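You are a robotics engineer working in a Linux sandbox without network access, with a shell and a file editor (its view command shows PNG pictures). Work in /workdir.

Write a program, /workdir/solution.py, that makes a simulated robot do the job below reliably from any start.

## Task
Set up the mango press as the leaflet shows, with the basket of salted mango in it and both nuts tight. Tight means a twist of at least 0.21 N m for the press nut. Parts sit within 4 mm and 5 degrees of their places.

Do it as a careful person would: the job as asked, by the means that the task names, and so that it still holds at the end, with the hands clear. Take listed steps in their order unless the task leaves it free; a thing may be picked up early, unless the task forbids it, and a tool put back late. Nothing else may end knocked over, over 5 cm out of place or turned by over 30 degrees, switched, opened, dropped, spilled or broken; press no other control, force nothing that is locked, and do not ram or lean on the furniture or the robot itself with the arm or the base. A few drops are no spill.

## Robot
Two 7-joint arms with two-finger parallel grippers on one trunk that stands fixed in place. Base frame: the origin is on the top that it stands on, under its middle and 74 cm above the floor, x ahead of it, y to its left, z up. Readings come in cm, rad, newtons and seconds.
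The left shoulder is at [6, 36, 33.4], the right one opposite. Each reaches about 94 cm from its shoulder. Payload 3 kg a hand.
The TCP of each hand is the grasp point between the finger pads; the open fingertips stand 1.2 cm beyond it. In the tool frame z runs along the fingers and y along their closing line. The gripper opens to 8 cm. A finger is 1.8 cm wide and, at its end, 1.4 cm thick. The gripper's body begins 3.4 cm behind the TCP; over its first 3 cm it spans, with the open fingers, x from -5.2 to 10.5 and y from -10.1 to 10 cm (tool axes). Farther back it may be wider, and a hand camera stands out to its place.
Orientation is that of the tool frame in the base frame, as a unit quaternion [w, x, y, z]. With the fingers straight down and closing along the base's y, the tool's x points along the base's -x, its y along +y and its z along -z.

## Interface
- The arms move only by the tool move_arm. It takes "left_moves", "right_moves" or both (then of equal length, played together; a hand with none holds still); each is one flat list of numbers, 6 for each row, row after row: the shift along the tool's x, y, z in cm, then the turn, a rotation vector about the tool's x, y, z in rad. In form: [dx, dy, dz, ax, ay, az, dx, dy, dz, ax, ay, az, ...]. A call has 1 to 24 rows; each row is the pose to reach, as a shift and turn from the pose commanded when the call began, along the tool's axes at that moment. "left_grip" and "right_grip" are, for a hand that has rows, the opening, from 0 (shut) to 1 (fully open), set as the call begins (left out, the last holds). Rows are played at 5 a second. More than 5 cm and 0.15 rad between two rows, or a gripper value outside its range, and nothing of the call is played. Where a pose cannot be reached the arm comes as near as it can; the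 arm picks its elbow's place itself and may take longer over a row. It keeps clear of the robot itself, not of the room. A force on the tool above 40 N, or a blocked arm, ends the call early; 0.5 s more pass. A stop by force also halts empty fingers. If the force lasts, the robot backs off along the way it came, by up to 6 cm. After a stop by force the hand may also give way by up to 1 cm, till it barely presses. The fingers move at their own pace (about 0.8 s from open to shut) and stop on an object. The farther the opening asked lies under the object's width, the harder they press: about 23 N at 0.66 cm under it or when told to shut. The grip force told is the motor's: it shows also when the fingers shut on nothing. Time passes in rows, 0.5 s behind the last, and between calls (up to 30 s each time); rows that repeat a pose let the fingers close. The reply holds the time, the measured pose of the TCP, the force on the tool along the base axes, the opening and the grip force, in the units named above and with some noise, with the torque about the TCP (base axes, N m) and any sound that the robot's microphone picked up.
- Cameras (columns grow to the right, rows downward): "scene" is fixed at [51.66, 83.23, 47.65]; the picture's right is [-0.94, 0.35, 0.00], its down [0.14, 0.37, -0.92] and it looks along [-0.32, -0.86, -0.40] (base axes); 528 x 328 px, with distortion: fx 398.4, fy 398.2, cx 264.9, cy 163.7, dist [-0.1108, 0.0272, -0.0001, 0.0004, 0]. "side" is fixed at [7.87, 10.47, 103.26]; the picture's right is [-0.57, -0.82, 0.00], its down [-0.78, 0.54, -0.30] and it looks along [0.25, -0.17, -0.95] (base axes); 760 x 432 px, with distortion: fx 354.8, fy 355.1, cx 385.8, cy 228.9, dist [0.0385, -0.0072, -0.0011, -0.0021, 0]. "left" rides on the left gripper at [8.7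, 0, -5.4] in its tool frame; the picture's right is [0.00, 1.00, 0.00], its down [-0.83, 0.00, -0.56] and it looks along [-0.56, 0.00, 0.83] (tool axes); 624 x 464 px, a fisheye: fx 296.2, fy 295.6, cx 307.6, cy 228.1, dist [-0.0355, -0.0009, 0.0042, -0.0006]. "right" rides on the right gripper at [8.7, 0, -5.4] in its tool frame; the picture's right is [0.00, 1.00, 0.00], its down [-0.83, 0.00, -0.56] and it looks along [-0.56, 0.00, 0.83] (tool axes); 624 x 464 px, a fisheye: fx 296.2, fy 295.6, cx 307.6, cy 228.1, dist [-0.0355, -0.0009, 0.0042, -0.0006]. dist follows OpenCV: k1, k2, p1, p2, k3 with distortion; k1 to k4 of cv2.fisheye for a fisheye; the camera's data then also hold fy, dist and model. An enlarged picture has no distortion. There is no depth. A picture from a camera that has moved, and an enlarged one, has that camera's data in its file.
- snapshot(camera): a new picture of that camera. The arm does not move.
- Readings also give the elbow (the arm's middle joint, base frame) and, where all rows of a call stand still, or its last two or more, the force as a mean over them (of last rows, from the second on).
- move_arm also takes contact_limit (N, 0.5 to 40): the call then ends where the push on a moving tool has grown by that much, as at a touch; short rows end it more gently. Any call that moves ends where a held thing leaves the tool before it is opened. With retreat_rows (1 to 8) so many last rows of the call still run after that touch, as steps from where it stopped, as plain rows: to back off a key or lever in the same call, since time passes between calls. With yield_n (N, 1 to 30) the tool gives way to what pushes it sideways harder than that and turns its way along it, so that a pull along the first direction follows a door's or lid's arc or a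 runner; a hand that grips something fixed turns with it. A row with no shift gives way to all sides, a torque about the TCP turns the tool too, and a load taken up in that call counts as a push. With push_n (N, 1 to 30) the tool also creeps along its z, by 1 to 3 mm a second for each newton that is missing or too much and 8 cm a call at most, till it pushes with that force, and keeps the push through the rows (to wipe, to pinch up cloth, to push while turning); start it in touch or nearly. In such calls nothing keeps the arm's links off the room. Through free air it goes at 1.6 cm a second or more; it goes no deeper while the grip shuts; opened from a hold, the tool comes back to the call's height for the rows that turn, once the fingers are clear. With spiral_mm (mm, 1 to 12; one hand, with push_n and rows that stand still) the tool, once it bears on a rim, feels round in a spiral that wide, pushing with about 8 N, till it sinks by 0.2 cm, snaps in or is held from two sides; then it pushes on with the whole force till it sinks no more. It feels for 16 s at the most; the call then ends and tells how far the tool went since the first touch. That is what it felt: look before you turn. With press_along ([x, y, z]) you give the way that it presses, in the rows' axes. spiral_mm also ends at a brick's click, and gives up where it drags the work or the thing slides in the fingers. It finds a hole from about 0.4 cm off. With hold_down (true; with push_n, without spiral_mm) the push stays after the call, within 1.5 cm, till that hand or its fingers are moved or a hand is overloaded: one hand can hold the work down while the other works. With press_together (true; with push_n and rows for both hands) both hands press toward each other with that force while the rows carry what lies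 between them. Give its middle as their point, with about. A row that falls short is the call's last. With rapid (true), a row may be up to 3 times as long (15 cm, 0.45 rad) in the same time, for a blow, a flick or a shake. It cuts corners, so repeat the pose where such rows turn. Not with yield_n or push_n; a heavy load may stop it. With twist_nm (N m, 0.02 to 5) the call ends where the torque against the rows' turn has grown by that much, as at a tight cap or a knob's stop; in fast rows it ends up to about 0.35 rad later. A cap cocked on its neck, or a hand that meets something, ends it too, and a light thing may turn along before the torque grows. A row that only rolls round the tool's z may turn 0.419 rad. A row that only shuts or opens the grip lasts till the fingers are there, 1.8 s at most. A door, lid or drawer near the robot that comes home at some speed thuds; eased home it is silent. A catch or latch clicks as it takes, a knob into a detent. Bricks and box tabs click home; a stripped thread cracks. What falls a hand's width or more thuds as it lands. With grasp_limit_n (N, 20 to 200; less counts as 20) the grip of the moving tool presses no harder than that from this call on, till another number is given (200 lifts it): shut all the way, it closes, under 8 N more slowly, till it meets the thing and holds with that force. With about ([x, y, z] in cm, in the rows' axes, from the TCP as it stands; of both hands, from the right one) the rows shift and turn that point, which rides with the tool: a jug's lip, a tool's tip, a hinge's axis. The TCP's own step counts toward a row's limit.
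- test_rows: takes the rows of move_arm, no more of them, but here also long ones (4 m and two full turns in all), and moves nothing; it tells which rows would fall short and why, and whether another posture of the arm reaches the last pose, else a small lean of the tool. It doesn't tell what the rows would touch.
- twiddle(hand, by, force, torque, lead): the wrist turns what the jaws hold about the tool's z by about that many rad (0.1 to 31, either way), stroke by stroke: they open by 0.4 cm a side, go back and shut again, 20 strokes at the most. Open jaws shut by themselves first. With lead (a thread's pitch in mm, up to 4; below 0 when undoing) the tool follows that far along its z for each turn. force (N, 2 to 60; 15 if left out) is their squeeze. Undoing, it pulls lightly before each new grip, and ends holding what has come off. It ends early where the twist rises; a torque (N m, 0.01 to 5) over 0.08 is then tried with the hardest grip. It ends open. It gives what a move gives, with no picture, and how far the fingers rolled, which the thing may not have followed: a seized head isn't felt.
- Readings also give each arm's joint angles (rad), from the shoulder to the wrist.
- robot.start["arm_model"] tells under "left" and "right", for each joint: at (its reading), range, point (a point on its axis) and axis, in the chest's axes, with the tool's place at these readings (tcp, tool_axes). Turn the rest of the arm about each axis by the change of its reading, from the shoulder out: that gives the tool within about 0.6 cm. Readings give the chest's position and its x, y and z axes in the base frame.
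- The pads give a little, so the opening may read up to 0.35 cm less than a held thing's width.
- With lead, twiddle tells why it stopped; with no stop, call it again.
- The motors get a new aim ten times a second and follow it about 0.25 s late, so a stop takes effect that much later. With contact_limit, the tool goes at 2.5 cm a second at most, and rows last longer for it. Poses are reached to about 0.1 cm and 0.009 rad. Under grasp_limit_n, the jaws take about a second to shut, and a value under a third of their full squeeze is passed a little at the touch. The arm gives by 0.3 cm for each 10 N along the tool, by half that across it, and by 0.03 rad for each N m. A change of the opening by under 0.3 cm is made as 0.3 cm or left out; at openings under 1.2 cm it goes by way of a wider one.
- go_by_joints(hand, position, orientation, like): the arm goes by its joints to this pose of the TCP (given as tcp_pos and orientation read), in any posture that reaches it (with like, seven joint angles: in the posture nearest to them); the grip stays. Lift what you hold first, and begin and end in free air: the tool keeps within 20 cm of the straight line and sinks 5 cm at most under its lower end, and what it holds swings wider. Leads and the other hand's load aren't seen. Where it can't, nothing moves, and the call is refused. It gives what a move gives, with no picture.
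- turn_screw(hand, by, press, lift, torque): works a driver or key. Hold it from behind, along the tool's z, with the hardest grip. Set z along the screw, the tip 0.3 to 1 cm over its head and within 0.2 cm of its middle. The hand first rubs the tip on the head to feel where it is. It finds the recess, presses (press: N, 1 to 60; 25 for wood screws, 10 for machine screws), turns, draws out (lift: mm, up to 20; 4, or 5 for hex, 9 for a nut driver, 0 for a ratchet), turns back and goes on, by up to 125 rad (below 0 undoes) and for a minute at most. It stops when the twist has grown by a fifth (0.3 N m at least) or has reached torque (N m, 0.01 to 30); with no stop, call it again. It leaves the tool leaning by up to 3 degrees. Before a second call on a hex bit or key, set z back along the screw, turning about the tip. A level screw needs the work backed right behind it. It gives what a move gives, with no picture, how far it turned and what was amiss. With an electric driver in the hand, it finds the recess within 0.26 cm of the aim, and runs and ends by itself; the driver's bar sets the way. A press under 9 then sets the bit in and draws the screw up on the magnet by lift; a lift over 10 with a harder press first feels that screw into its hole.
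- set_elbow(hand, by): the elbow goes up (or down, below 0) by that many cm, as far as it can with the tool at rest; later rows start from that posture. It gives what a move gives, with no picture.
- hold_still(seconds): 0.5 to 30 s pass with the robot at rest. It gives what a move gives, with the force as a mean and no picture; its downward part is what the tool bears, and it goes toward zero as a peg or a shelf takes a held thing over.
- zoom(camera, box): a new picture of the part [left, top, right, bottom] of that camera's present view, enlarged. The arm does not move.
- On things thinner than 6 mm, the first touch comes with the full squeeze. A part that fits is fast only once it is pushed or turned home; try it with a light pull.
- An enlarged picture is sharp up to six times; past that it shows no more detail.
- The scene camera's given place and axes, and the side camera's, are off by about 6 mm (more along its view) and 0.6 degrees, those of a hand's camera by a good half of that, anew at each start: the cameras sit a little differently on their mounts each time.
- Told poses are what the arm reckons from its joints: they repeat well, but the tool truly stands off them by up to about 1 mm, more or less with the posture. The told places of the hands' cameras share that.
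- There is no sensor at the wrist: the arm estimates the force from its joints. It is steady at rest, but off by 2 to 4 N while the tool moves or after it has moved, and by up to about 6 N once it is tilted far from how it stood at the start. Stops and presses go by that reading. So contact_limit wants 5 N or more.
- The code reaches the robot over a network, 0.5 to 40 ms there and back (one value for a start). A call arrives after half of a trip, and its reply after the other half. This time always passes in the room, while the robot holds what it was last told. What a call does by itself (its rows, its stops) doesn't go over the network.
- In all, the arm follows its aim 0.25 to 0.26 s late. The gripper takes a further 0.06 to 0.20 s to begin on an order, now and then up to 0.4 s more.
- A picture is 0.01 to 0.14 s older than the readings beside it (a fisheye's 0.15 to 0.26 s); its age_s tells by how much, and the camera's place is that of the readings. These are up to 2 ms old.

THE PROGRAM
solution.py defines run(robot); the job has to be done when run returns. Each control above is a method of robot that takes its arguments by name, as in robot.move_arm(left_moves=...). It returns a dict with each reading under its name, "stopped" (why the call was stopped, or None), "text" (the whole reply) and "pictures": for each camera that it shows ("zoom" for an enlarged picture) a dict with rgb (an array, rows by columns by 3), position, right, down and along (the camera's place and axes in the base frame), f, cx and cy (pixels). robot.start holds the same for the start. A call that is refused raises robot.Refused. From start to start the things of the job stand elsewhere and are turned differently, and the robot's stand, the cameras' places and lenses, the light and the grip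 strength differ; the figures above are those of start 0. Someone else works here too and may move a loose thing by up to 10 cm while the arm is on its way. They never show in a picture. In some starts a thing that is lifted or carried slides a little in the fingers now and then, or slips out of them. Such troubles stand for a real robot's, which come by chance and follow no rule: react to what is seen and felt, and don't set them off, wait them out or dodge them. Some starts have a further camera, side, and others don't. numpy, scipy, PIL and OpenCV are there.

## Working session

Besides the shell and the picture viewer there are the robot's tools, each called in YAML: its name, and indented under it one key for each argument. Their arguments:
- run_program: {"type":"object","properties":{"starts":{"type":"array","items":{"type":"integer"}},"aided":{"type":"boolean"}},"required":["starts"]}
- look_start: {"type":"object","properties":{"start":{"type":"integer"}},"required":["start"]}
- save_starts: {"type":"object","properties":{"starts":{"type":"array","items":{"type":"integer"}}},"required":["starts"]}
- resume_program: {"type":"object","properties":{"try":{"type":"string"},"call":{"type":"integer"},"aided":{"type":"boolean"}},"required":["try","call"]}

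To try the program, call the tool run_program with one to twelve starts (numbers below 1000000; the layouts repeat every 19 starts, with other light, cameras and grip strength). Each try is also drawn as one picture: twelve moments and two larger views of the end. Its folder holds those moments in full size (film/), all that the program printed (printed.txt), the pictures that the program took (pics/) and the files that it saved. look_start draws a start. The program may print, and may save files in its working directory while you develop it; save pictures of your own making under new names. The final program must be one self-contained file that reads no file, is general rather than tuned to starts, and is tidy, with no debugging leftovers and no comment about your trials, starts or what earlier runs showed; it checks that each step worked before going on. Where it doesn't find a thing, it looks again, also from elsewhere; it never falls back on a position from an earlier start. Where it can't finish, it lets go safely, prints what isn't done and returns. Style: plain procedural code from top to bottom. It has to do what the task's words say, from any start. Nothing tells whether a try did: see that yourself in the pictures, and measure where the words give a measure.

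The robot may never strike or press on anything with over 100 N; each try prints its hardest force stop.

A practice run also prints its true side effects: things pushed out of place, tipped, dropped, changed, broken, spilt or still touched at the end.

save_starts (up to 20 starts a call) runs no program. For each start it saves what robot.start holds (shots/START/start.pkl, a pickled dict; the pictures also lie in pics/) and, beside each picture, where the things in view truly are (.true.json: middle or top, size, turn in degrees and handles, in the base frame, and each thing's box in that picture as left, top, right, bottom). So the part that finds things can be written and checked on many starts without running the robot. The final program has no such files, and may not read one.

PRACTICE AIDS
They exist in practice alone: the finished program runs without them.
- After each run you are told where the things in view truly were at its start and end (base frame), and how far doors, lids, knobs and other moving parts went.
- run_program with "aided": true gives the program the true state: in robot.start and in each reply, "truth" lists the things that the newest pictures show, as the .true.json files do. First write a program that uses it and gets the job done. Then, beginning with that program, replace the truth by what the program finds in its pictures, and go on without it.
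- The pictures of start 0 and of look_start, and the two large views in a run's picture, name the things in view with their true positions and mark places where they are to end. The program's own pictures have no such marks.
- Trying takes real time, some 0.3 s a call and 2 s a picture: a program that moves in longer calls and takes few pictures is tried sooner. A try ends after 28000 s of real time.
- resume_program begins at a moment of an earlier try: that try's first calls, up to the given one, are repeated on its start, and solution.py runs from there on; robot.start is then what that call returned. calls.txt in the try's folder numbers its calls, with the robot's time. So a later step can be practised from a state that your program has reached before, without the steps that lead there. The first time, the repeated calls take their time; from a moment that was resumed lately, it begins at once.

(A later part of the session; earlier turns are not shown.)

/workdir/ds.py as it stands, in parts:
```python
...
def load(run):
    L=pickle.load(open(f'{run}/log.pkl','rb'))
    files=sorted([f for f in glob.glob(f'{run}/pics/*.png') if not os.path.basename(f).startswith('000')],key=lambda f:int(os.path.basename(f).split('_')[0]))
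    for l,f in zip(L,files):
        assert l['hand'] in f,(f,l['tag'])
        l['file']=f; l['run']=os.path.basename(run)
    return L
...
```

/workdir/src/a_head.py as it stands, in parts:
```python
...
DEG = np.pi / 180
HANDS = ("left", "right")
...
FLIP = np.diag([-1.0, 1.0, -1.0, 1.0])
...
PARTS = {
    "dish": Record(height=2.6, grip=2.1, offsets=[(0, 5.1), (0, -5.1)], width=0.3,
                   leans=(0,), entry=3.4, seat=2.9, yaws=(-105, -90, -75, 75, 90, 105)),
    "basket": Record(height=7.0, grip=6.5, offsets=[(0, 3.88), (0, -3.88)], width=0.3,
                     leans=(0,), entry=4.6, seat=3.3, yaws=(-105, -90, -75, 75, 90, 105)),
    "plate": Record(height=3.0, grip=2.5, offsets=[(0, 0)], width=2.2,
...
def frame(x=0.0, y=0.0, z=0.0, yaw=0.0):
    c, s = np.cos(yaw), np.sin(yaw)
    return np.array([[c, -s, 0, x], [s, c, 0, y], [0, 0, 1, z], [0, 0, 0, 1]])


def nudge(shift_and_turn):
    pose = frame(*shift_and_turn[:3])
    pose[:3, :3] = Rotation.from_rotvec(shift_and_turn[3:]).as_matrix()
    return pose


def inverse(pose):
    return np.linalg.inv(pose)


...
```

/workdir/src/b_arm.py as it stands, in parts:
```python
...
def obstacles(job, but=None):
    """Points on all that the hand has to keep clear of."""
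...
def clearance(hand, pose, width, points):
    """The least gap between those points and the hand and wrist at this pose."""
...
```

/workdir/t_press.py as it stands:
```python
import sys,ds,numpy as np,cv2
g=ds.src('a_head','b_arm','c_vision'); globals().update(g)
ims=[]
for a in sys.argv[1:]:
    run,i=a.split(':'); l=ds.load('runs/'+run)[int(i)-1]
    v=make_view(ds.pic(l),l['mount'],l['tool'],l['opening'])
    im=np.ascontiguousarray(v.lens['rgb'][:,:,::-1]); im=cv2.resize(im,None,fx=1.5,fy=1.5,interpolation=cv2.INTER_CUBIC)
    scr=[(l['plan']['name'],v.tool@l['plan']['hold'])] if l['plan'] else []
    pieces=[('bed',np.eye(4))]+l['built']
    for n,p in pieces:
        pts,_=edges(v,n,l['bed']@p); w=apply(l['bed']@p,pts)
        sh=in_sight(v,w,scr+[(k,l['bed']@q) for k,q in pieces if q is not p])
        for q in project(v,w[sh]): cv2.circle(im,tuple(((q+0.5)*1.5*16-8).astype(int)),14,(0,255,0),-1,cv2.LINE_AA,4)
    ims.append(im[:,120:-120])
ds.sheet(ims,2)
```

```bash
cd /workdir && awk '/PLAN nut/{n++} n==2' runs/026_start38/log.txt | sed -E "s/\{'hand.*\}//; s/the commanded pose//" | cut -c1-260 | tail -22; echo;  awk '/PLAN bar/{f=1} /PLAN nut/{f=0} f' runs/026_start40/log.txt | sed -E "s/the commanded pose.*?\[/[/" | cut -c1-170; python3 t_press.py 026_start38:12 026_start38:63
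```

```text
[680 p58]   grip 33.8 2.94
[687 p59]   held nut [-0.04, -0.07, 1.31] [-0.03, 0.21, 0.0] foot 19.86 0.64 open 2.94 err [0.08, 0.08, 0.06] tilt 0 yaw -30
[687 p59]   press [33.04, 3.31, 0.86] 0.2 0.55 err [0.04, -0.09, 0.06] tilt 0 yaw 0
[691 p60]   held nut [0.01, -0.09, 1.3] [-0.02, 0.09, 0.0] foot 17.38 0.63 open 2.94 err [0.1, 0.04, 0.08] tilt 0 yaw -31
[691 p60]   press [33.06, 3.27, 0.82] 0.1 0.54 err [0.06, -0.13, 0.02] tilt 0 yaw 0
[696 p60]   stop move_arm stopped in row 7 (right hand): the force on the tool changed by as much as was asked;  now l [32.98, -4.48, 17.54] [1.3, 0.2, 0.5]
[697 p61]   held nut [-0.03, -0.09, 1.33] [-0.02, 0.27, -0.0] foot 16.21 0.63 open 2.92 err [0.07, -0.05, 0.11] tilt 0 yaw -33
[700 p62]   press [33.04, 3.28, 0.8] 0.1 0.6 err [0.04, -0.12, 0.0] tilt 0 yaw 0
[700 p62]   seated nut [0.05, 0.02, 0.02] 0.5 0.61 err [0.04, -0.07, 0.02] tilt 0 yaw -33
[703 p63]   press [33.06, 3.3, 0.79] 0.0 0.59 err [0.06, -0.1, -0.01] tilt 0 yaw 0
[774 p63] twiddle  17.506 7 None [33.0, -4.44, 16.72] [0.2, 0.3, 0.7] [-0.07, -0.01, -0.04]
[830 p63] twiddle  13.614 6 the force on the tool passed its limit at 40 N (the readings are from after the stop);  is now the measured one [32.98, -4.48, 16.66] [-0.1, 0.4, 1.3] [-0.06, -0.08, -0.09]
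[833 p63]   stop move_arm stopped in row 12 (right hand): the force on the tool changed by as much as was asked;  now  [32.99, -4.49, 16.69] [0.9, 0.9, 0.0]
[833 p63] LET GO while reaching for the nut on its post: stopped in row 12 (right hand): the force on the tool changed by as much as was asked
[834 p63]   stop move_arm stopped in row 3 (right hand): the held thing left the tool;  is now the measured one [33.02, -4.46, 21.09] [0.7, 0.1, 1.5]
[835 p64]   press [33.02, 3.13, 0.83] -0.3 0.52 err [0.12, -0.07, 0.03] tilt 0 yaw 0
[835 p64]   seated nut [-0.03, -0.0, -0.47] 0.8 0.63 err [0.08, -0.1, 0.16] tilt 0 yaw 28
[838 p65]   press [33.03, 3.14, 0.8] -0.3 0.58 err [0.13, -0.06, -0.0] tilt 0 yaw 0
[883 p65] twiddle  7.33 5 the twist at the wrist rose to the torque asked for [32.89, -4.65, 16.86] [0.1, 0.8, -0.7] [0.03, -0.34, -0.22]
[947 p65] twiddle  7.645 8 the twist at the wrist rose to the torque asked for [32.87, -4.71, 16.99] [1.9, 1.2, -1.0] [-0.34, 0.13, -0.09]
[950 p66]   press [32.98, 3.09, 0.81] -0.4 0.59 err [0.08, -0.01, 0.01] tilt 0 yaw 0
[950 p66]   seated nut [0.02, 0.03, 0.0] 0.5 0.63 err [-0.01, 0.01, 0.01] tilt 0 yaw -47

[284 p37] PLAN bar left [23.81, -26.96, 2.2] -90 -> -90 lean 0 cost 4.7 room 2.7
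[290 p38]   locate bar [23.77, -23.91, 0.79] 0.82 err [-0.03, -0.01, -0.01] tilt 0 yaw -90
[303 p39]   locate bar [23.79, -23.89, 0.79] 0.79 err [-0.01, 0.01, -0.01] tilt 0 yaw -90
[310 p39]   grip 26.1 2.76
[317 p40]   held bar [3.03, -0.02, 1.36] [-0.01, 0.53, -0.01] foot 19.63 0.75 open 2.76 err [-0.06, -0.04, 0.03] tilt 1 yaw -90
[317 p40]   press [33.02, -1.8, 0.84] -0.5 0.55 err [0.02, -0.1, 0.04] tilt 0 yaw 0
[321 p41]   held bar [3.05, -0.0, 1.37] [-0.0, 0.1, 0.02] foot 17.31 0.77 open 2.76 err [-0.04, -0.01, 0.01] tilt 0 yaw -91
[321 p41]   press [33.05, -1.8, 0.84] -0.6 0.57 err [0.05, -0.1, 0.04] tilt 0 yaw 0
[328 p41]   stop move_arm stopped in row 6 (left hand): the force on the tool changed by as much as was asked; [0.2, -0.7, 0.0]
[329 p42]   held bar [3.06, 0.0, 1.38] [-0.01, 0.28, -0.22] foot 16.33 0.79 open 2.76 err [0.04, -0.0, 0.03] tilt 0 yaw -91
[332 p43]   held bar [3.03, 0.01, 1.39] [0.0, 0.03, 0.05] foot 19.67 0.72 open 2.76 err [0.03, -0.05, -0.03] tilt 0 yaw -91
[332 p43]   press [33.04, -1.79, 0.84] -0.5 0.54 err [0.04, -0.09, 0.04] tilt 0 yaw 0
[336 p44]   held bar [3.1, -0.01, 1.33] [-0.01, 0.22, 0.1] foot 17.46 0.72 open 2.76 err [0.02, 0.08, 0.06] tilt 0 yaw -90
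[336 p44]   press [33.03, -1.81, 0.83] -0.6 0.56 err [0.03, -0.11, 0.03] tilt 0 yaw 0
[343 p44]   stop move_arm stopped in row 6 (left hand): the force on the tool changed by as much as was asked; [0.1, 1.1, -1.1]
[344 p45]   held bar [3.09, -0.06, 1.33] [0.0, 0.38, 0.02] foot 16.28 0.73 open 2.76 err [-0.09, 0.03, -0.02] tilt 0 yaw -90
[355 p45]   stop move_arm stopped in row 2 (left hand): it sank and bears again, or is held from two sides; [-0.6, 0.9, 0.9]
[355 p45] move_arm {'left_moves': [0.0, 0.0, 0.0, 0.0, 0.0, 0.0, 0.0, 0.0, 0.0, 0.0, 0.0, 0.0], 'push_n': 7, 'spiral_mm': 3, 'press_along': [0.022635712256810124, 0.00562
[356 p46]   held bar [3.1, -0.02, 1.2] [0.02, 0.02, 0.31] foot 13.81 0.81 open 2.76 err [0.03, 0.09, 0.01] tilt 0 yaw -90
[359 p47]   press [32.97, -1.79, 0.83] -0.0 0.6 err [-0.03, -0.09, 0.03] tilt 0 yaw 0
[359 p47]   seated bar [-0.02, 0.06, -0.11] 0.4 0.79 err [0.01, -0.01, -0.08] tilt 0 yaw -90
```

View /workdir/m.png

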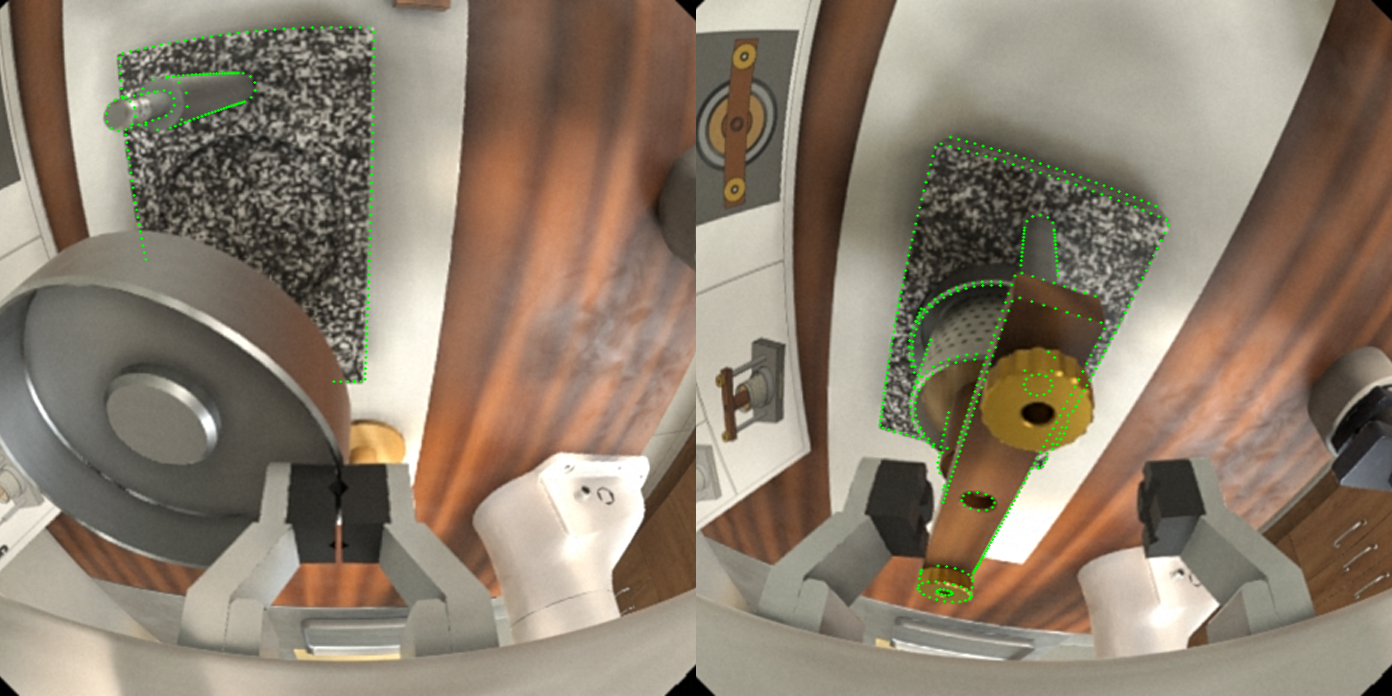

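```bash
cd /workdir && for d in runs/026*; do echo -n "${d:9} "; awk '/PLAN bar/{f=1; p=$5$6$7$8$9" "$10">"$12" L"$14} /PLAN nut/{f=0} f&&/held bar/{h=$(NF-6)$(NF-5)$(NF-4)} f&&/  press/{s=s" | "$7" "$(NF-6)$(NF-5)" h"h} f&&/seated/{s=s" S"} END{print p, s}' $d/log.txt | cut -c1-260; done; python3 t_press.py 026_start40:41 026_start36:$(grep "held bar" runs/026_start36/log.txt | sed -n 2p | sed -E 's/.* p([0-9]+)\].*/\1/')
```

```text
start33 left[23.86,-18.82,2.2]-90 ->>lean Lcost  | 0.3 [0.12,0.0, h[0.1,0.08,0.1] | 0.2 [0.11,-0.01, h[0.14,0.03,0.1] | 0.1 [0.12,0.04, h[0.1,-0.01,0.04] S
start34 left[18.75,-20.91,2.2]-90 ->>lean Lcost  | 0.2 [0.04,-0.04, h[0.04,-0.01,-0.03] | 0.2 [0.03,-0.03, h[0.04,-0.04,0.02] | -0.0 [0.02,-0.02, h[0.07,-0.02,0.05] S
start36 left[18.75,-23.49,2.31]-90 ->>lean Lcost  | 0.2 [-0.03,-0.03, h[0.05,-0.16,0.01] | 0.1 [-0.01,-0.03, h[0.02,-0.15,0.0] | 0.1 [-0.02,-0.04, h[-0.02,-0.15,0.02] S
start37 left[18.2,-20.23,2.2]-71 ->>lean Lcost  | 0.1 [-0.11,0.1, h[-0.11,0.21,-0.02] | 0.2 [-0.11,0.09, h[-0.12,0.11,0.05] | 0.1 [-0.09,0.18, h[-0.07,0.18,0.02] S
start38 left[23.75,-18.94,2.2]-90 ->>lean Lcost  | 0.2 [-0.06,-0.09, h[-0.04,0.05,0.08] | 0.3 [-0.07,-0.07, h[0.05,0.05,0.05] | 0.2 [-0.04,-0.1, h[-0.0,0.04,0.08] | 0.3 [-0.08,-0.08, h[-0.02,0.03,0.09] | 0.0 [-0.03,-0.05, h[-0.0,0.05,-0.02] S
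start39 left[23.08,-18.87,2.19]-91 ->>lean Lcost  | 0.1 [0.01,0.02, h[-0.02,0.02,-0.01] | 0.2 [-0.02,0.02, h[-0.02,0.08,-0.02] | 0.0 [-0.02,0.06, h[0.03,0.02,-0.04] S
start40 left[23.81,-26.96,2.2]-90 ->>lean Lcost  | -0.5 [0.02,-0.1, h[-0.06,-0.04,0.03] | -0.6 [0.05,-0.1, h[-0.04,-0.01,0.01] | -0.5 [0.04,-0.09, h[0.03,-0.05,-0.03] | -0.6 [0.03,-0.11, h[0.02,0.08,0.06] | -0.0 [-0.03,-0.09, h[0.03,0.09,0.01] S
start41 left[23.57,-18.83,2.21]-90 ->>lean Lcost  | 0.0 [-0.13,0.16, h[-0.09,0.22,0.05] | 0.1 [-0.15,0.11, h[-0.17,0.14,0.04] | 0.0 [-0.14,0.19, h[-0.13,0.13,0.01] S
```

View /workdir/m.png

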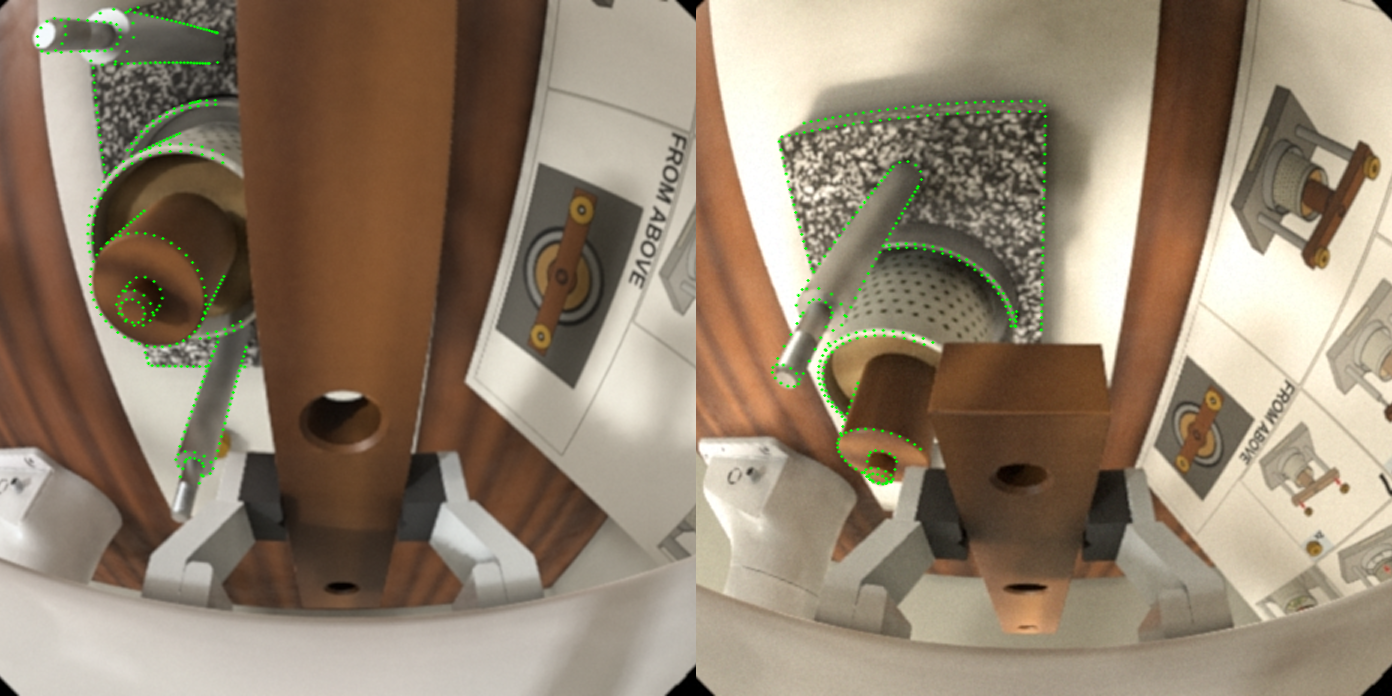

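```bash
cd /workdir && awk '/PLAN nut/{f=1} f' runs/026_start34/log.txt | grep -E "no:|LET" | head -8 | cut -c1-150; grep -c test_rows runs/026_start34/calls.txt; tail -4 runs/026_start34/calls.txt; cat > t_plan.py <<'E'
import sys,ds,numpy as np
g=ds.src('a_head','b_arm'); globals().update(g)
l=ds.load('runs/026_start34')[-1]
job=Record(bed=l['bed'],board=l['board'],loose=l['loose'],built=l['built']+[('nut',frame(0,7.8,14.6))])
print([(n,p[:3,3].round(1)) for n,p in job.loose])
place=job.loose[0][1]; P=obstacles(job,place); mast=(np.hypot(P[:,0]-3,P[:,1])<6.1)
part=PARTS['nut']
for label,pts in (('all',P),('no mast',P[~mast])):
  print(label)
  for hand in HANDS:
    for lean in (0,10,-10,20,-20,30,-30):
        grip = part.grip + 1.2 * (np.cos(lean * DEG) - 1) + 0.9 * abs(np.sin(lean * DEG))
        hold = nudge([0, 0, 0, 0, lean * DEG, 0]) @ frame(0, 0, grip) @ FLIP
        r=[(y,round(float(clearance(hand,place@frame(yaw=y*DEG)@inverse(hold),4.9,pts)),1)) for y in range(0,360,15)]
        print(' ',hand,lean,[x for x in r if x[1]>0.05])
E
python3 t_plan.py
```

```text
[749 p55] LET GO neither hand can get at the nut
[749 p55] LET GO neither hand can get at the nut
[749 p55] LET GO neither hand can get at the nut
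[749 p55] LET GO neither hand can get at the nut
[749 p55] LET GO neither hand can get at the nut
[749 p55] LET GO neither hand can get at the nut
[749 p55] LET GO neither hand can get at the nut
[749 p55] LET GO neither hand can get at the nut
29
361 748.3 s move_arm
362 749.3 s hold_still
363 749.4 s snapshot
364 758.2 s move_arm
[('nut', array([18. ,  1.7,  0.8]))]
all
  left 0 []
  left 10 []
  left -10 []
  left 20 []
  left -20 []
  left 30 []
  left -30 []
  right 0 []
  right 10 []
  right -10 []
  right 20 []
  right -20 []
  right 30 []
  right -30 []
no mast
  left 0 [(0, 0.1), (15, 0.4), (345, 0.1)]
  left 10 [(0, 1.2), (15, 1.1), (345, 1.1)]
  left -10 [(195, 0.1)]
  left 20 [(0, 2.2), (15, 1.2), (30, 0.1), (345, 1.2)]
  left -20 [(195, 0.3), (210, 0.1)]
  left 30 [(0, 2.2), (15, 1.2), (30, 0.3), (330, 0.3), (345, 1.1)]
  left -30 [(195, 0.5), (210, 0.3)]
  right 0 [(0, 0.1), (15, 0.4), (345, 0.1)]
  right 10 [(0, 1.2), (15, 1.1), (345, 1.1)]
  right -10 [(195, 0.1)]
  right 20 [(0, 2.2), (15, 1.2), (30, 0.1), (345, 1.2)]
  right -20 [(195, 0.3), (210, 0.1)]
  right 30 [(0, 2.2), (15, 1.2), (30, 0.3), (330, 0.3), (345, 1.1)]
  right -30 [(195, 0.5), (210, 0.3)]
```

View /workdir/runs/026_start34/film.png

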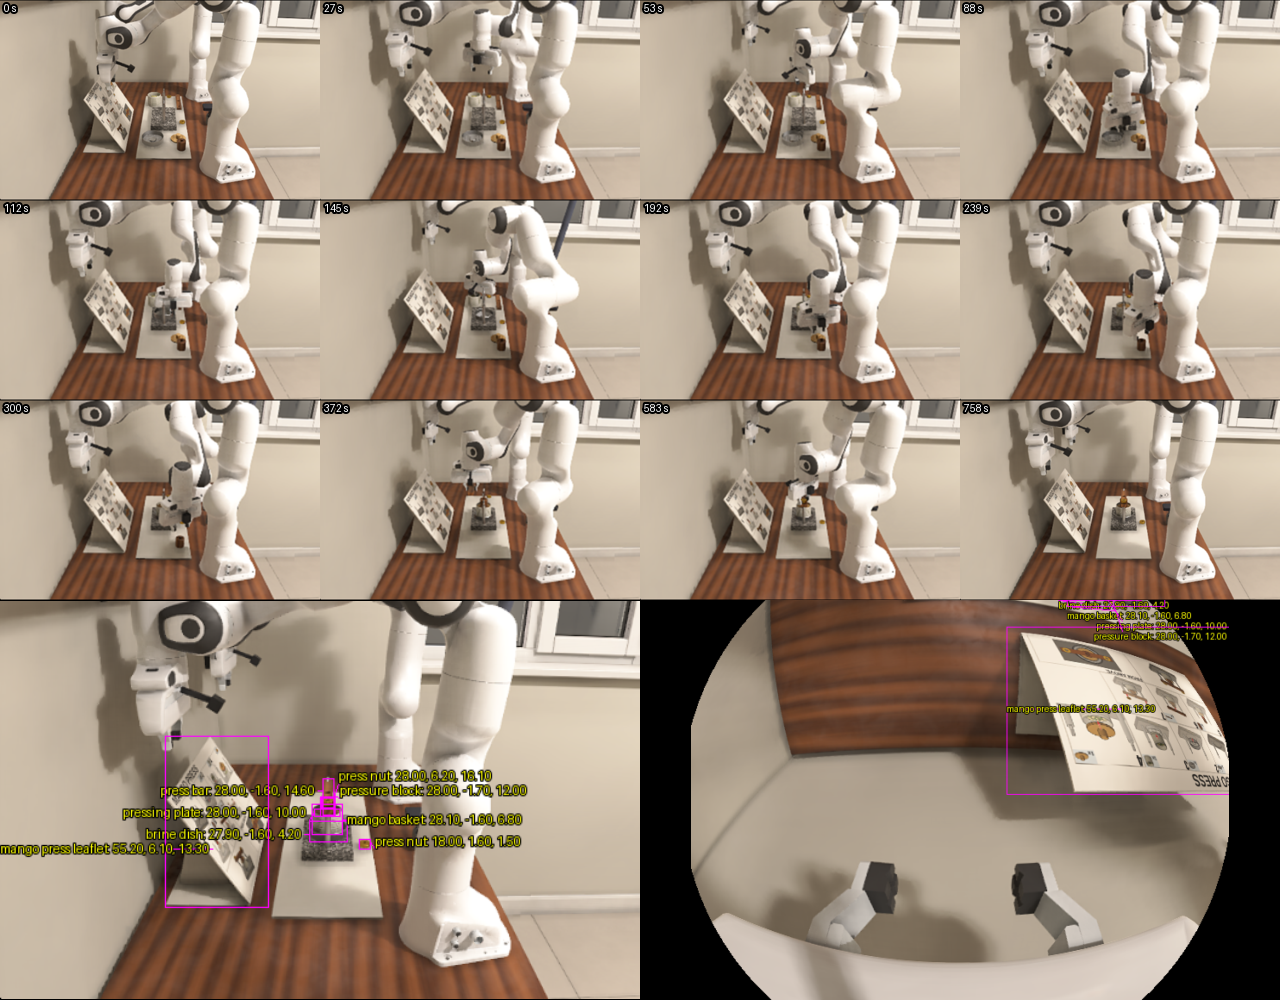

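```bash
cd /workdir && cat src/a_head.py src/b_arm.py
```

```text
"""Sets up the mango press: dish, basket, plate, block, bar, then both nuts tight.

Lengths are in cm, angles in rad, poses are 4 x 4 matrices in the base frame.
A part's frame lies in the middle of its foot, with z up.
"""
from itertools import product
from types import SimpleNamespace as Record

import cv2
import numpy as np
from scipy.spatial.transform import Rotation

DEG = np.pi / 180
HANDS = ("left", "right")
SIDE = {"left": 1, "right": -1}
SHOULDER = {"left": np.array([6.0, 36.0, 33.4]), "right": np.array([6.0, -36.0, 33.4])}
WRIST = 20.7
FLIP = np.diag([-1.0, 1.0, -1.0, 1.0])

BOARD_TOP = 0.8
POST = 7.8
POST_TOP = 16.5
PITCH_MM = 1.25
NUT_SEAT = 15.4
# The twist asked of the wrist: 0.21 N m at the nut, plus the friction in the arm's joints.
TIGHT_NM = 0.3

# A shape is a list of tiers: (x, y, size, bottom, top). The size is a radius or a
# pair of half lengths.
SHAPES = {
    "board": [(0, 0, (12.0, 33.0), 0, 0.8)],
    "bed": [(0, 0, (6.6, 10.8), 0.05, 2.6)]
    + [(0, y, *tier) for y in (-POST, POST) for tier in ((0.8, 2.6, 12.97), (0.4, 12.97, 15.6))],
    "dish": [(0, 0, 5.2, 0.25, 2.57)],
    "basket": [(0, 0, 4.0, 0.05, 6.95)],
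    "plate": [(0, 0, 3.6, 0.12, 0.8), (0, 0, 1.1, 0.8, 2.82)],
    "block": [(0, 0, 2.0, 0.05, 4.36), (0, 0, 0.6, 4.4, 5.25)],
    "bar": [(0, 0, (9.8, 1.4), 0, 1.6)],
    "nut": [(0, 0, 1.47, 0.4, 1.38)],
}

# Further edges on top faces: (x, y, size, z).
MARKS = {
    "dish": [(0, 0, 5.0, 2.6)],
    "basket": [(0, 0, 3.75, 7.0)],
    "plate": [(0, 0, 0.9, 3.0)],
    "block": [(0, 0, 0.4, 5.4)],
    "bar": [(-POST, 0, 0.55, 1.6), (0, 0, 0.7, 1.6), (POST, 0, 0.55, 1.6)],
    "nut": [(0, 0, 0.42, 1.38)],
}

# The colour seen from above: the ranges of its hue (degrees from red) and its saturation.
GREY, BROWN = ((-180, 180), (0, 0.18)), ((15, 54), (0.14, 2))
TINTS = {"board": GREY, "bed": GREY, "dish": GREY, "basket": ((72, 150), (0.2, 2)),
         "plate": ((52, 71), (0.24, 2)), "block": BROWN, "bar": BROWN, "nut": ((66, 100), (0.2, 2))}

# height: of the part; grip: height of the grasp point over its foot; offsets: of its
# middle from the grasp point (tool x, y); width: between the pads; entry, seat: height
# of its foot where it meets the press and where it rests; yaws: of the hand at the
# press, in degrees.
PARTS = {
    "dish": Record(height=2.6, grip=2.1, offsets=[(0, 5.1), (0, -5.1)], width=0.3,
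                   leans=(0,), entry=3.4, seat=2.9, yaws=(-105, -90, -75, 75, 90, 105)),
    "basket": Record(height=7.0, grip=6.5, offsets=[(0, 3.88), (0, -3.88)], width=0.3,
                     leans=(0,), entry=4.6, seat=3.3, yaws=(-105, -90, -75, 75, 90, 105)),
    "plate": Record(height=3.0, grip=2.5, offsets=[(0, 0)], width=2.2,
                    leans=(0, -10, 10, -20, 20), entry=10.3, seat=8.5, yaws=(-130, -50, 50, 130)),
    "block": Record(height=5.4, grip=3.6, offsets=[(0, 0)], width=4.0,
                    leans=(0, -12, 12, -24, 24), entry=11.5, seat=9.3, yaws=(-130, -50, 50, 130)),
    "bar": Record(height=1.6, grip=1.4, offsets=[(x, 0) for x in (0, -3, 3, -5.5, 5.5, -8, 8)],
                  width=2.8, leans=(0, -8, 8, -14, 14), entry=POST_TOP, seat=13.8, yaws=(-90, 90)),
    "nut": Record(height=1.4, grip=1.35, offsets=[(0, 0)], width=2.9,
                  leans=(0, -10, 10, -20, 20, -30, 30), entry=POST_TOP, seat=16.1, yaws=range(-180, 180, 30)),
}


class Trouble(Exception):
    """A step cannot be finished."""


# ---------------------------------------------------------------- geometry

def frame(x=0.0, y=0.0, z=0.0, yaw=0.0):
    c, s = np.cos(yaw), np.sin(yaw)
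    return np.array([[c, -s, 0, x], [s, c, 0, y], [0, 0, 1, z], [0, 0, 0, 1]])


def nudge(shift_and_turn):
    pose = frame(*shift_and_turn[:3])
    pose[:3, :3] = Rotation.from_rotvec(shift_and_turn[3:]).as_matrix()
    return pose


def inverse(pose):
    return np.linalg.inv(pose)


def apply(pose, points):
    return points @ pose[:3, :3].T + pose[:3, 3]


def turn_of(pose):
    return Rotation.from_matrix(pose[:3, :3]).as_rotvec()


def yaw_of(pose):
    return np.arctan2(pose[1, 0], pose[0, 0])


def tilt_of(pose):
    return np.arccos(min(1.0, abs(pose[2, 2])))


def wrap(angle):
    return (angle + np.pi) % (2 * np.pi) - np.pi


def apart(a, b):
    """Level distance between two poses."""
    return np.linalg.norm(a[:2, 3] - b[:2, 3])


def at_height(pose, z):
    return frame(z=z - pose[2, 3]) @ pose


def drawn_back(pose, z):
    """The tool's pose, moved along its own axis to that height."""
    return pose @ frame(z=(z - pose[2, 3]) / pose[2, 2])


def outline(size, spacing):
    """Points round a circle or a rectangle, and their outward normals."""
    if np.isscalar(size):
        count = 4 * max(3, round(np.pi * size / 2 / spacing))
        angles = (np.arange(count) + 0.5) * 2 * np.pi / count
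        normals = np.stack([np.cos(angles), np.sin(angles), 0 * angles], -1)
        return size * normals, normals
    points, normals = [], []
    for axis in (0, 1):
        count = max(3, round(2 * size[1 - axis] / spacing))
        for sign in (-1, 1):
            normal = sign * np.eye(3)[axis]
            for along in ((np.arange(count) + 0.5) * 2 / count - 1) * size[1 - axis]:
                points.append(size[axis] * normal + along * np.eye(3)[1 - axis])
                normals.append(normal)
    return np.array(points), np.array(normals)


# ---------------------------------------------------------------- moving the arms

def call(job, control, **arguments):
    reply = getattr(job.robot, control)(**arguments)
    if "left_tcp_pos" in reply:
        job.readings = reply
    return reply


def tool(job, hand):
    w, x, y, z = job.readings[hand + "_orientation"]
    pose = frame(*job.readings[hand + "_tcp_pos"])
    pose[:3, :3] = Rotation.from_quat([x, y, z, w]).as_matrix()
    return pose


def opening(job, hand):
    return job.readings[hand + "_opening"]


def azimuth(hand, pose):
    x, y = pose[:2, 3] - SHOULDER[hand][:2]
    return np.arctan2(y, x)


def wrist_turn(hand, pose):
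    """How far the last joint stands from the middle of its range at this pose."""
    return wrap(yaw_of(pose @ FLIP) - azimuth(hand, pose) + SIDE[hand] * 45 * DEG)


def upright_joints(hand, pose):
    """The joint angles that reach this pose with the elbow straight up."""
    out = np.linalg.norm(pose[:2, 3] - SHOULDER[hand][:2]) - 8.8
    up = pose[2, 3] + WRIST - SHOULDER[hand][2]
    span = np.hypot(out, up)
    lean = np.arctan2(out, up) - np.arccos(np.clip((span ** 2 - 476) / (65.4 * span), -1, 1))
    bend = np.arccos(np.clip((span ** 2 - 2614) / 2570, -1, 1))
    shoulder, elbow = lean - 0.255, bend + 0.467
    return [-SIDE[hand] * azimuth(hand, pose), shoulder, 0.0, elbow, 0.0, np.pi - shoulder - elbow,
            SIDE[hand] * wrist_turn(hand, pose) - 45 * DEG]


def between(hand, start, goal, step, turn_step=0.13):
    """Poses along the straight way, turning the way that the wrist's range allows."""
    spin = (azimuth(hand, goal) + wrist_turn(hand, goal)
            - azimuth(hand, start) - wrist_turn(hand, start))
    lean = turn_of(frame(yaw=-spin) @ goal @ inverse(start))
    shift = goal[:3, 3] - start[:3, 3]
    count = 1 + int(max(np.linalg.norm(shift) / step, (abs(spin) + np.linalg.norm(lean)) / turn_step))
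    poses = []
    for t in np.arange(1, count + 1) / count:
        pose = frame(yaw=t * spin) @ nudge(np.r_[0, 0, 0, t * lean]) @ start
        pose[:3, 3] = start[:3, 3] + t * shift
        poses.append(pose)
    return poses


def rows_for(start, poses):
    rows, last = [], np.zeros(3)
    for pose in poses:
        relative = inverse(start) @ pose
        turn = turn_of(relative)
        if np.linalg.norm(turn - last) > np.pi:
            turn = turn - 2 * np.pi * turn / np.linalg.norm(turn)
        rows += [float(value) for value in (*relative[:3, 3], *turn)]
        last = turn
    return rows


def play(job, hand, poses, **options):
    """Runs through the poses; tells why the arm stopped early, or None."""
    for first in range(0, len(poses), 22):
        rows = rows_for(tool(job, hand), poses[first:first + 22])
        stopped = call(job, "move_arm", **{hand + "_moves": rows}, **options)["stopped"]
        if stopped:
            return stopped
    return None


def move(job, hand, goal, step=3.0, **options):
    stopped = play(job, hand, between(hand, tool(job, hand), goal, step), **options)
    if not stopped and np.linalg.norm(tool(job, hand)[:3, 3] - goal[:3, 3]) > 0.7:
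        return "the arm fell short"
    return stopped


def settle(job, hand, goal):
    """Takes out what is left of the error after a move."""
    for _ in range(3):
        error = inverse(tool(job, hand)) @ goal
        if np.linalg.norm(error[:3, 3]) < 0.03 and np.linalg.norm(turn_of(error)) < 0.003:
            break
        stopped = move(job, hand, goal, step=0.5)
        if stopped:
            return stopped
    return None


def set_jaws(job, hand, width):
    """Opens or shuts the fingers where the hand stands."""
    return call(job, "move_arm", **{hand + "_moves": [0.0] * 6,
                                    hand + "_grip": float(np.clip(width / 8, 0, 1))})["stopped"]


def rise(job, hand, z, step=2.0):
    here = tool(job, hand)
    return move(job, hand, drawn_back(here, z), step) if here[2, 3] < z - 0.5 else None


def straighten_elbow(job, hand):
    """An elbow that has swung aside would swing out farther as the arm draws back."""
    if abs(job.readings[hand + "_joint angles"][2]) < 0.5:
        return None
    stopped = rise(job, hand, TRAVEL + 6)
    if stopped:
        return stopped
    here = {"position": job.readings[hand + "_tcp_pos"], "orientation": job.readings[hand + "_orientation"]}
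    like = [float(angle) for angle in upright_joints(hand, tool(job, hand))]
    try:
        return call(job, "go_by_joints", hand=hand, like=like, **here)["stopped"]
    except job.robot.Refused:
        return call(job, "set_elbow", hand=hand, by=20)["stopped"]


def travel(job, hand, goal, step=3.5):
    """Takes the empty hand over the press to a pose in free air."""
    return rise(job, hand, TRAVEL) or straighten_elbow(job, hand) or move(job, hand, goal, step)


def must(stopped, doing):
    if stopped:
        raise Trouble(f"while {doing}: {stopped.split(';')[0]}")


def pointing_down(x, y, z, yaw):
    return frame(x, y, z, yaw) @ FLIP


def aside(hand):
    return pointing_down(58, 26 * SIDE[hand], 39, 0)


def other(hand):
    return "left" if hand == "right" else "right"


# ---------------------------------------------------------------- planning

TRAVEL = 21.0


def carry_height(name):
    return max(TRAVEL, POST_TOP + 2.0 + PARTS[name].grip)


def free_width(name):
    return PARTS[name].width + 2.0


def obstacles(job, but=None):
    """Points on all that the hand has to keep clear of."""
    things = [("bed", job.bed)] + job.loose + [(name, job.bed @ pose) for name, pose in job.built]
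    points = [apply(pose, outline(size, 0.5)[0] + [x, y, z])
              for name, pose in things if pose is not but
              for x, y, size, bottom, top in SHAPES[name] for z in np.arange(top, bottom, -3)]
    y, z = (grid.ravel() for grid in np.meshgrid(np.arange(-36.0, 37), np.arange(0.0, 27)))
    leaflet = apply(job.board, np.stack([12.8 + 0.53 * z, y, z], -1))
    mast = [outline(6.0, 1.0)[0] + [3, 0, z] for z in (12, 24, 36)]
    return np.vstack(points + mast + [leaflet])


def clearance(hand, pose, width, points):
    """The least gap between those points and the hand and wrist at this pose."""
    in_hand = apply(inverse(pose), points)
    in_arm = apply(frame(yaw=azimuth(hand, pose) - yaw_of(pose @ FLIP)), in_hand)
    in_finger = np.where([False, True, False], np.abs(in_hand) - width / 2, in_hand)
    # Each piece: its range in x and in y, a rounding, and how far it reaches along z.
    pieces = [
        (in_finger, (-0.9, 0.9), (-1.0, 1.4), 0, 1.2),
        (in_finger, (-1.2, 1.2), (-1.0, 2.8), 0, -0.6),
        (in_hand, (-2.6, 2.6), (-10.2, 10.2), 0, -3.4),
        (in_hand, (-5.3, 10.6), (-1.7, 1.7), 0, -3.4),
        (in_hand, (0.0, 0.0), (0.0, 4.2), 5.0, -9.0),
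        (in_arm, (0.0, 10.0), (-3.0, 3.0), 5.5, -15.0),
    ]
    gaps = []
    for local, (x0, x1), (y0, y1), rounding, low in pieces:
        beyond = np.maximum(np.maximum([x0, y0] - local[:, :2], local[:, :2] - [x1, y1]), 0)
        gaps.append(np.maximum(np.linalg.norm(beyond, axis=1) - rounding, local[:, 2] - low).min())
    return min(gaps)


def elbow_is_free(job, hand, pose):
    """The right elbow must not lean back toward the wall beside the table."""
    lean = 32.7 * np.sin(upright_joints(hand, pose)[1] + 0.255)
    return hand == "left" or lean * np.sin(azimuth(hand, pose)) > job.board[1, 3] - 12.5


def in_reach(job, hand, waypoints):
    start = last = tool(job, hand)
    if last[2, 3] < TRAVEL - 0.5:
        waypoints = [drawn_back(last, TRAVEL)] + waypoints
    poses = []
    for pose in waypoints:
        if abs(wrist_turn(hand, pose)) > 155 * DEG:
            return False
        if not all(elbow_is_free(job, hand, on_way) for on_way in between(hand, last, pose, 5.0, 9.0)):
            return False
        poses += between(hand, last, pose, 99.0, 1.5)
        last = pose
    try:
        reply = call(job, "test_rows", **{hand + "_moves": rows_for(start, poses)})
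    except job.robot.Refused:
        return False
    return "fall short" not in reply["text"]


def awkwardness(hand, pose, width, points):
    """A cost for working at this pose; infinite where the hand has no room."""
    room = clearance(hand, pose, width, points)
    if room < 0.4:
        return np.inf
    distance = np.linalg.norm((pose @ frame(z=-WRIST))[:2, 3] - SHOULDER[hand][:2])
    return (4 / min(room, 3.0) + (wrist_turn(hand, pose) / (100 * DEG)) ** 2
            + max(0, 36 - distance, distance - 66) / 3 + 10 * (distance < 32))


def plan_carry(job, name, place, seat):
    """Chooses the hand, its hold on the part, and its yaw at both ends of the way."""
    part, width, height = PARTS[name], free_width(name), carry_height(name)
    points = obstacles(job, but=place)
    pick_yaws = np.arange(0, 360, 180 if name == "bar" else 15) * DEG
    choices = {hand: [] for hand in HANDS}
    for hand in HANDS:
        for (x, y), lean in product(part.offsets, part.leans):
            grip = part.grip + 1.2 * (np.cos(lean * DEG) - 1) + 0.9 * abs(np.sin(lean * DEG))
            hold = nudge([0, 0, 0, 0, lean * DEG, 0]) @ frame(x, y, grip) @ FLIP
            rests = [job.bed @ frame(*seat[:3, 3], yaw * DEG) @ inverse(hold) for yaw in part.yaws]
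            rest_cost = [awkwardness(hand, pose, width, points[points[:, 2] > pose[2, 3]]) for pose in rests]
            for yaw in pick_yaws:
                grasp = place @ frame(yaw=yaw) @ inverse(hold)
                cost = awkwardness(hand, grasp, width, points) + x ** 2 / 12 + abs(lean) / 5 + (hand != job.hand) / 2
                cost += 10 * sum(hand == by and np.abs(pose - grasp).max() < 0.5 for by, pose in job.barred)
                for rest, extra, rest_yaw in zip(rests, rest_cost, part.yaws):
                    swing = abs(wrap(rest_yaw * DEG - yaw - yaw_of(place))) * (3 if name == "bar" else 0.2)
                    if cost + extra < np.inf:
                        choices[hand].append(Record(cost=cost + extra + swing, name=name, hand=hand, hold=hold,
                                                    grasp=grasp, rest=rest, seat=frame(*seat[:3, 3], rest_yaw * DEG)))
    for hand in sorted(HANDS, key=lambda hand: min([c.cost for c in choices[hand]], default=np.inf)):
        if choices[hand]:
            take_turn(job, hand)
        failed = []
        for choice in sorted(choices[hand], key=lambda choice: choice.cost):
            if any(pose is choice.grasp or pose is choice.rest for pose in failed):
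                continue
            above = drawn_back(choice.grasp, height)
            if not in_reach(job, hand, [above, choice.grasp]):
                failed.append(choice.grasp)
            elif not in_reach(job, hand, [above, at_height(choice.rest, height), choice.rest]):
                failed.append(choice.rest)
            else:
                return choice
    raise Trouble(f"neither hand can get at the {name}")


def take_turn(job, hand):
    """Makes this the working hand; the other one waits aside."""
    idle = other(hand)
    if np.linalg.norm(tool(job, idle)[:3, 3] - aside(idle)[:3, 3]) > 1:
        must(travel(job, idle, aside(idle)), f"taking the {idle} arm aside")
    job.hand = hand


def go_to(job, options):
    """Takes the first hand that can follow its waypoints to the first of them, and names it."""
    for hand, waypoints in options:
        take_turn(job, hand)
        if in_reach(job, hand, waypoints) and not travel(job, hand, waypoints[0]):
            return hand
    return None
```

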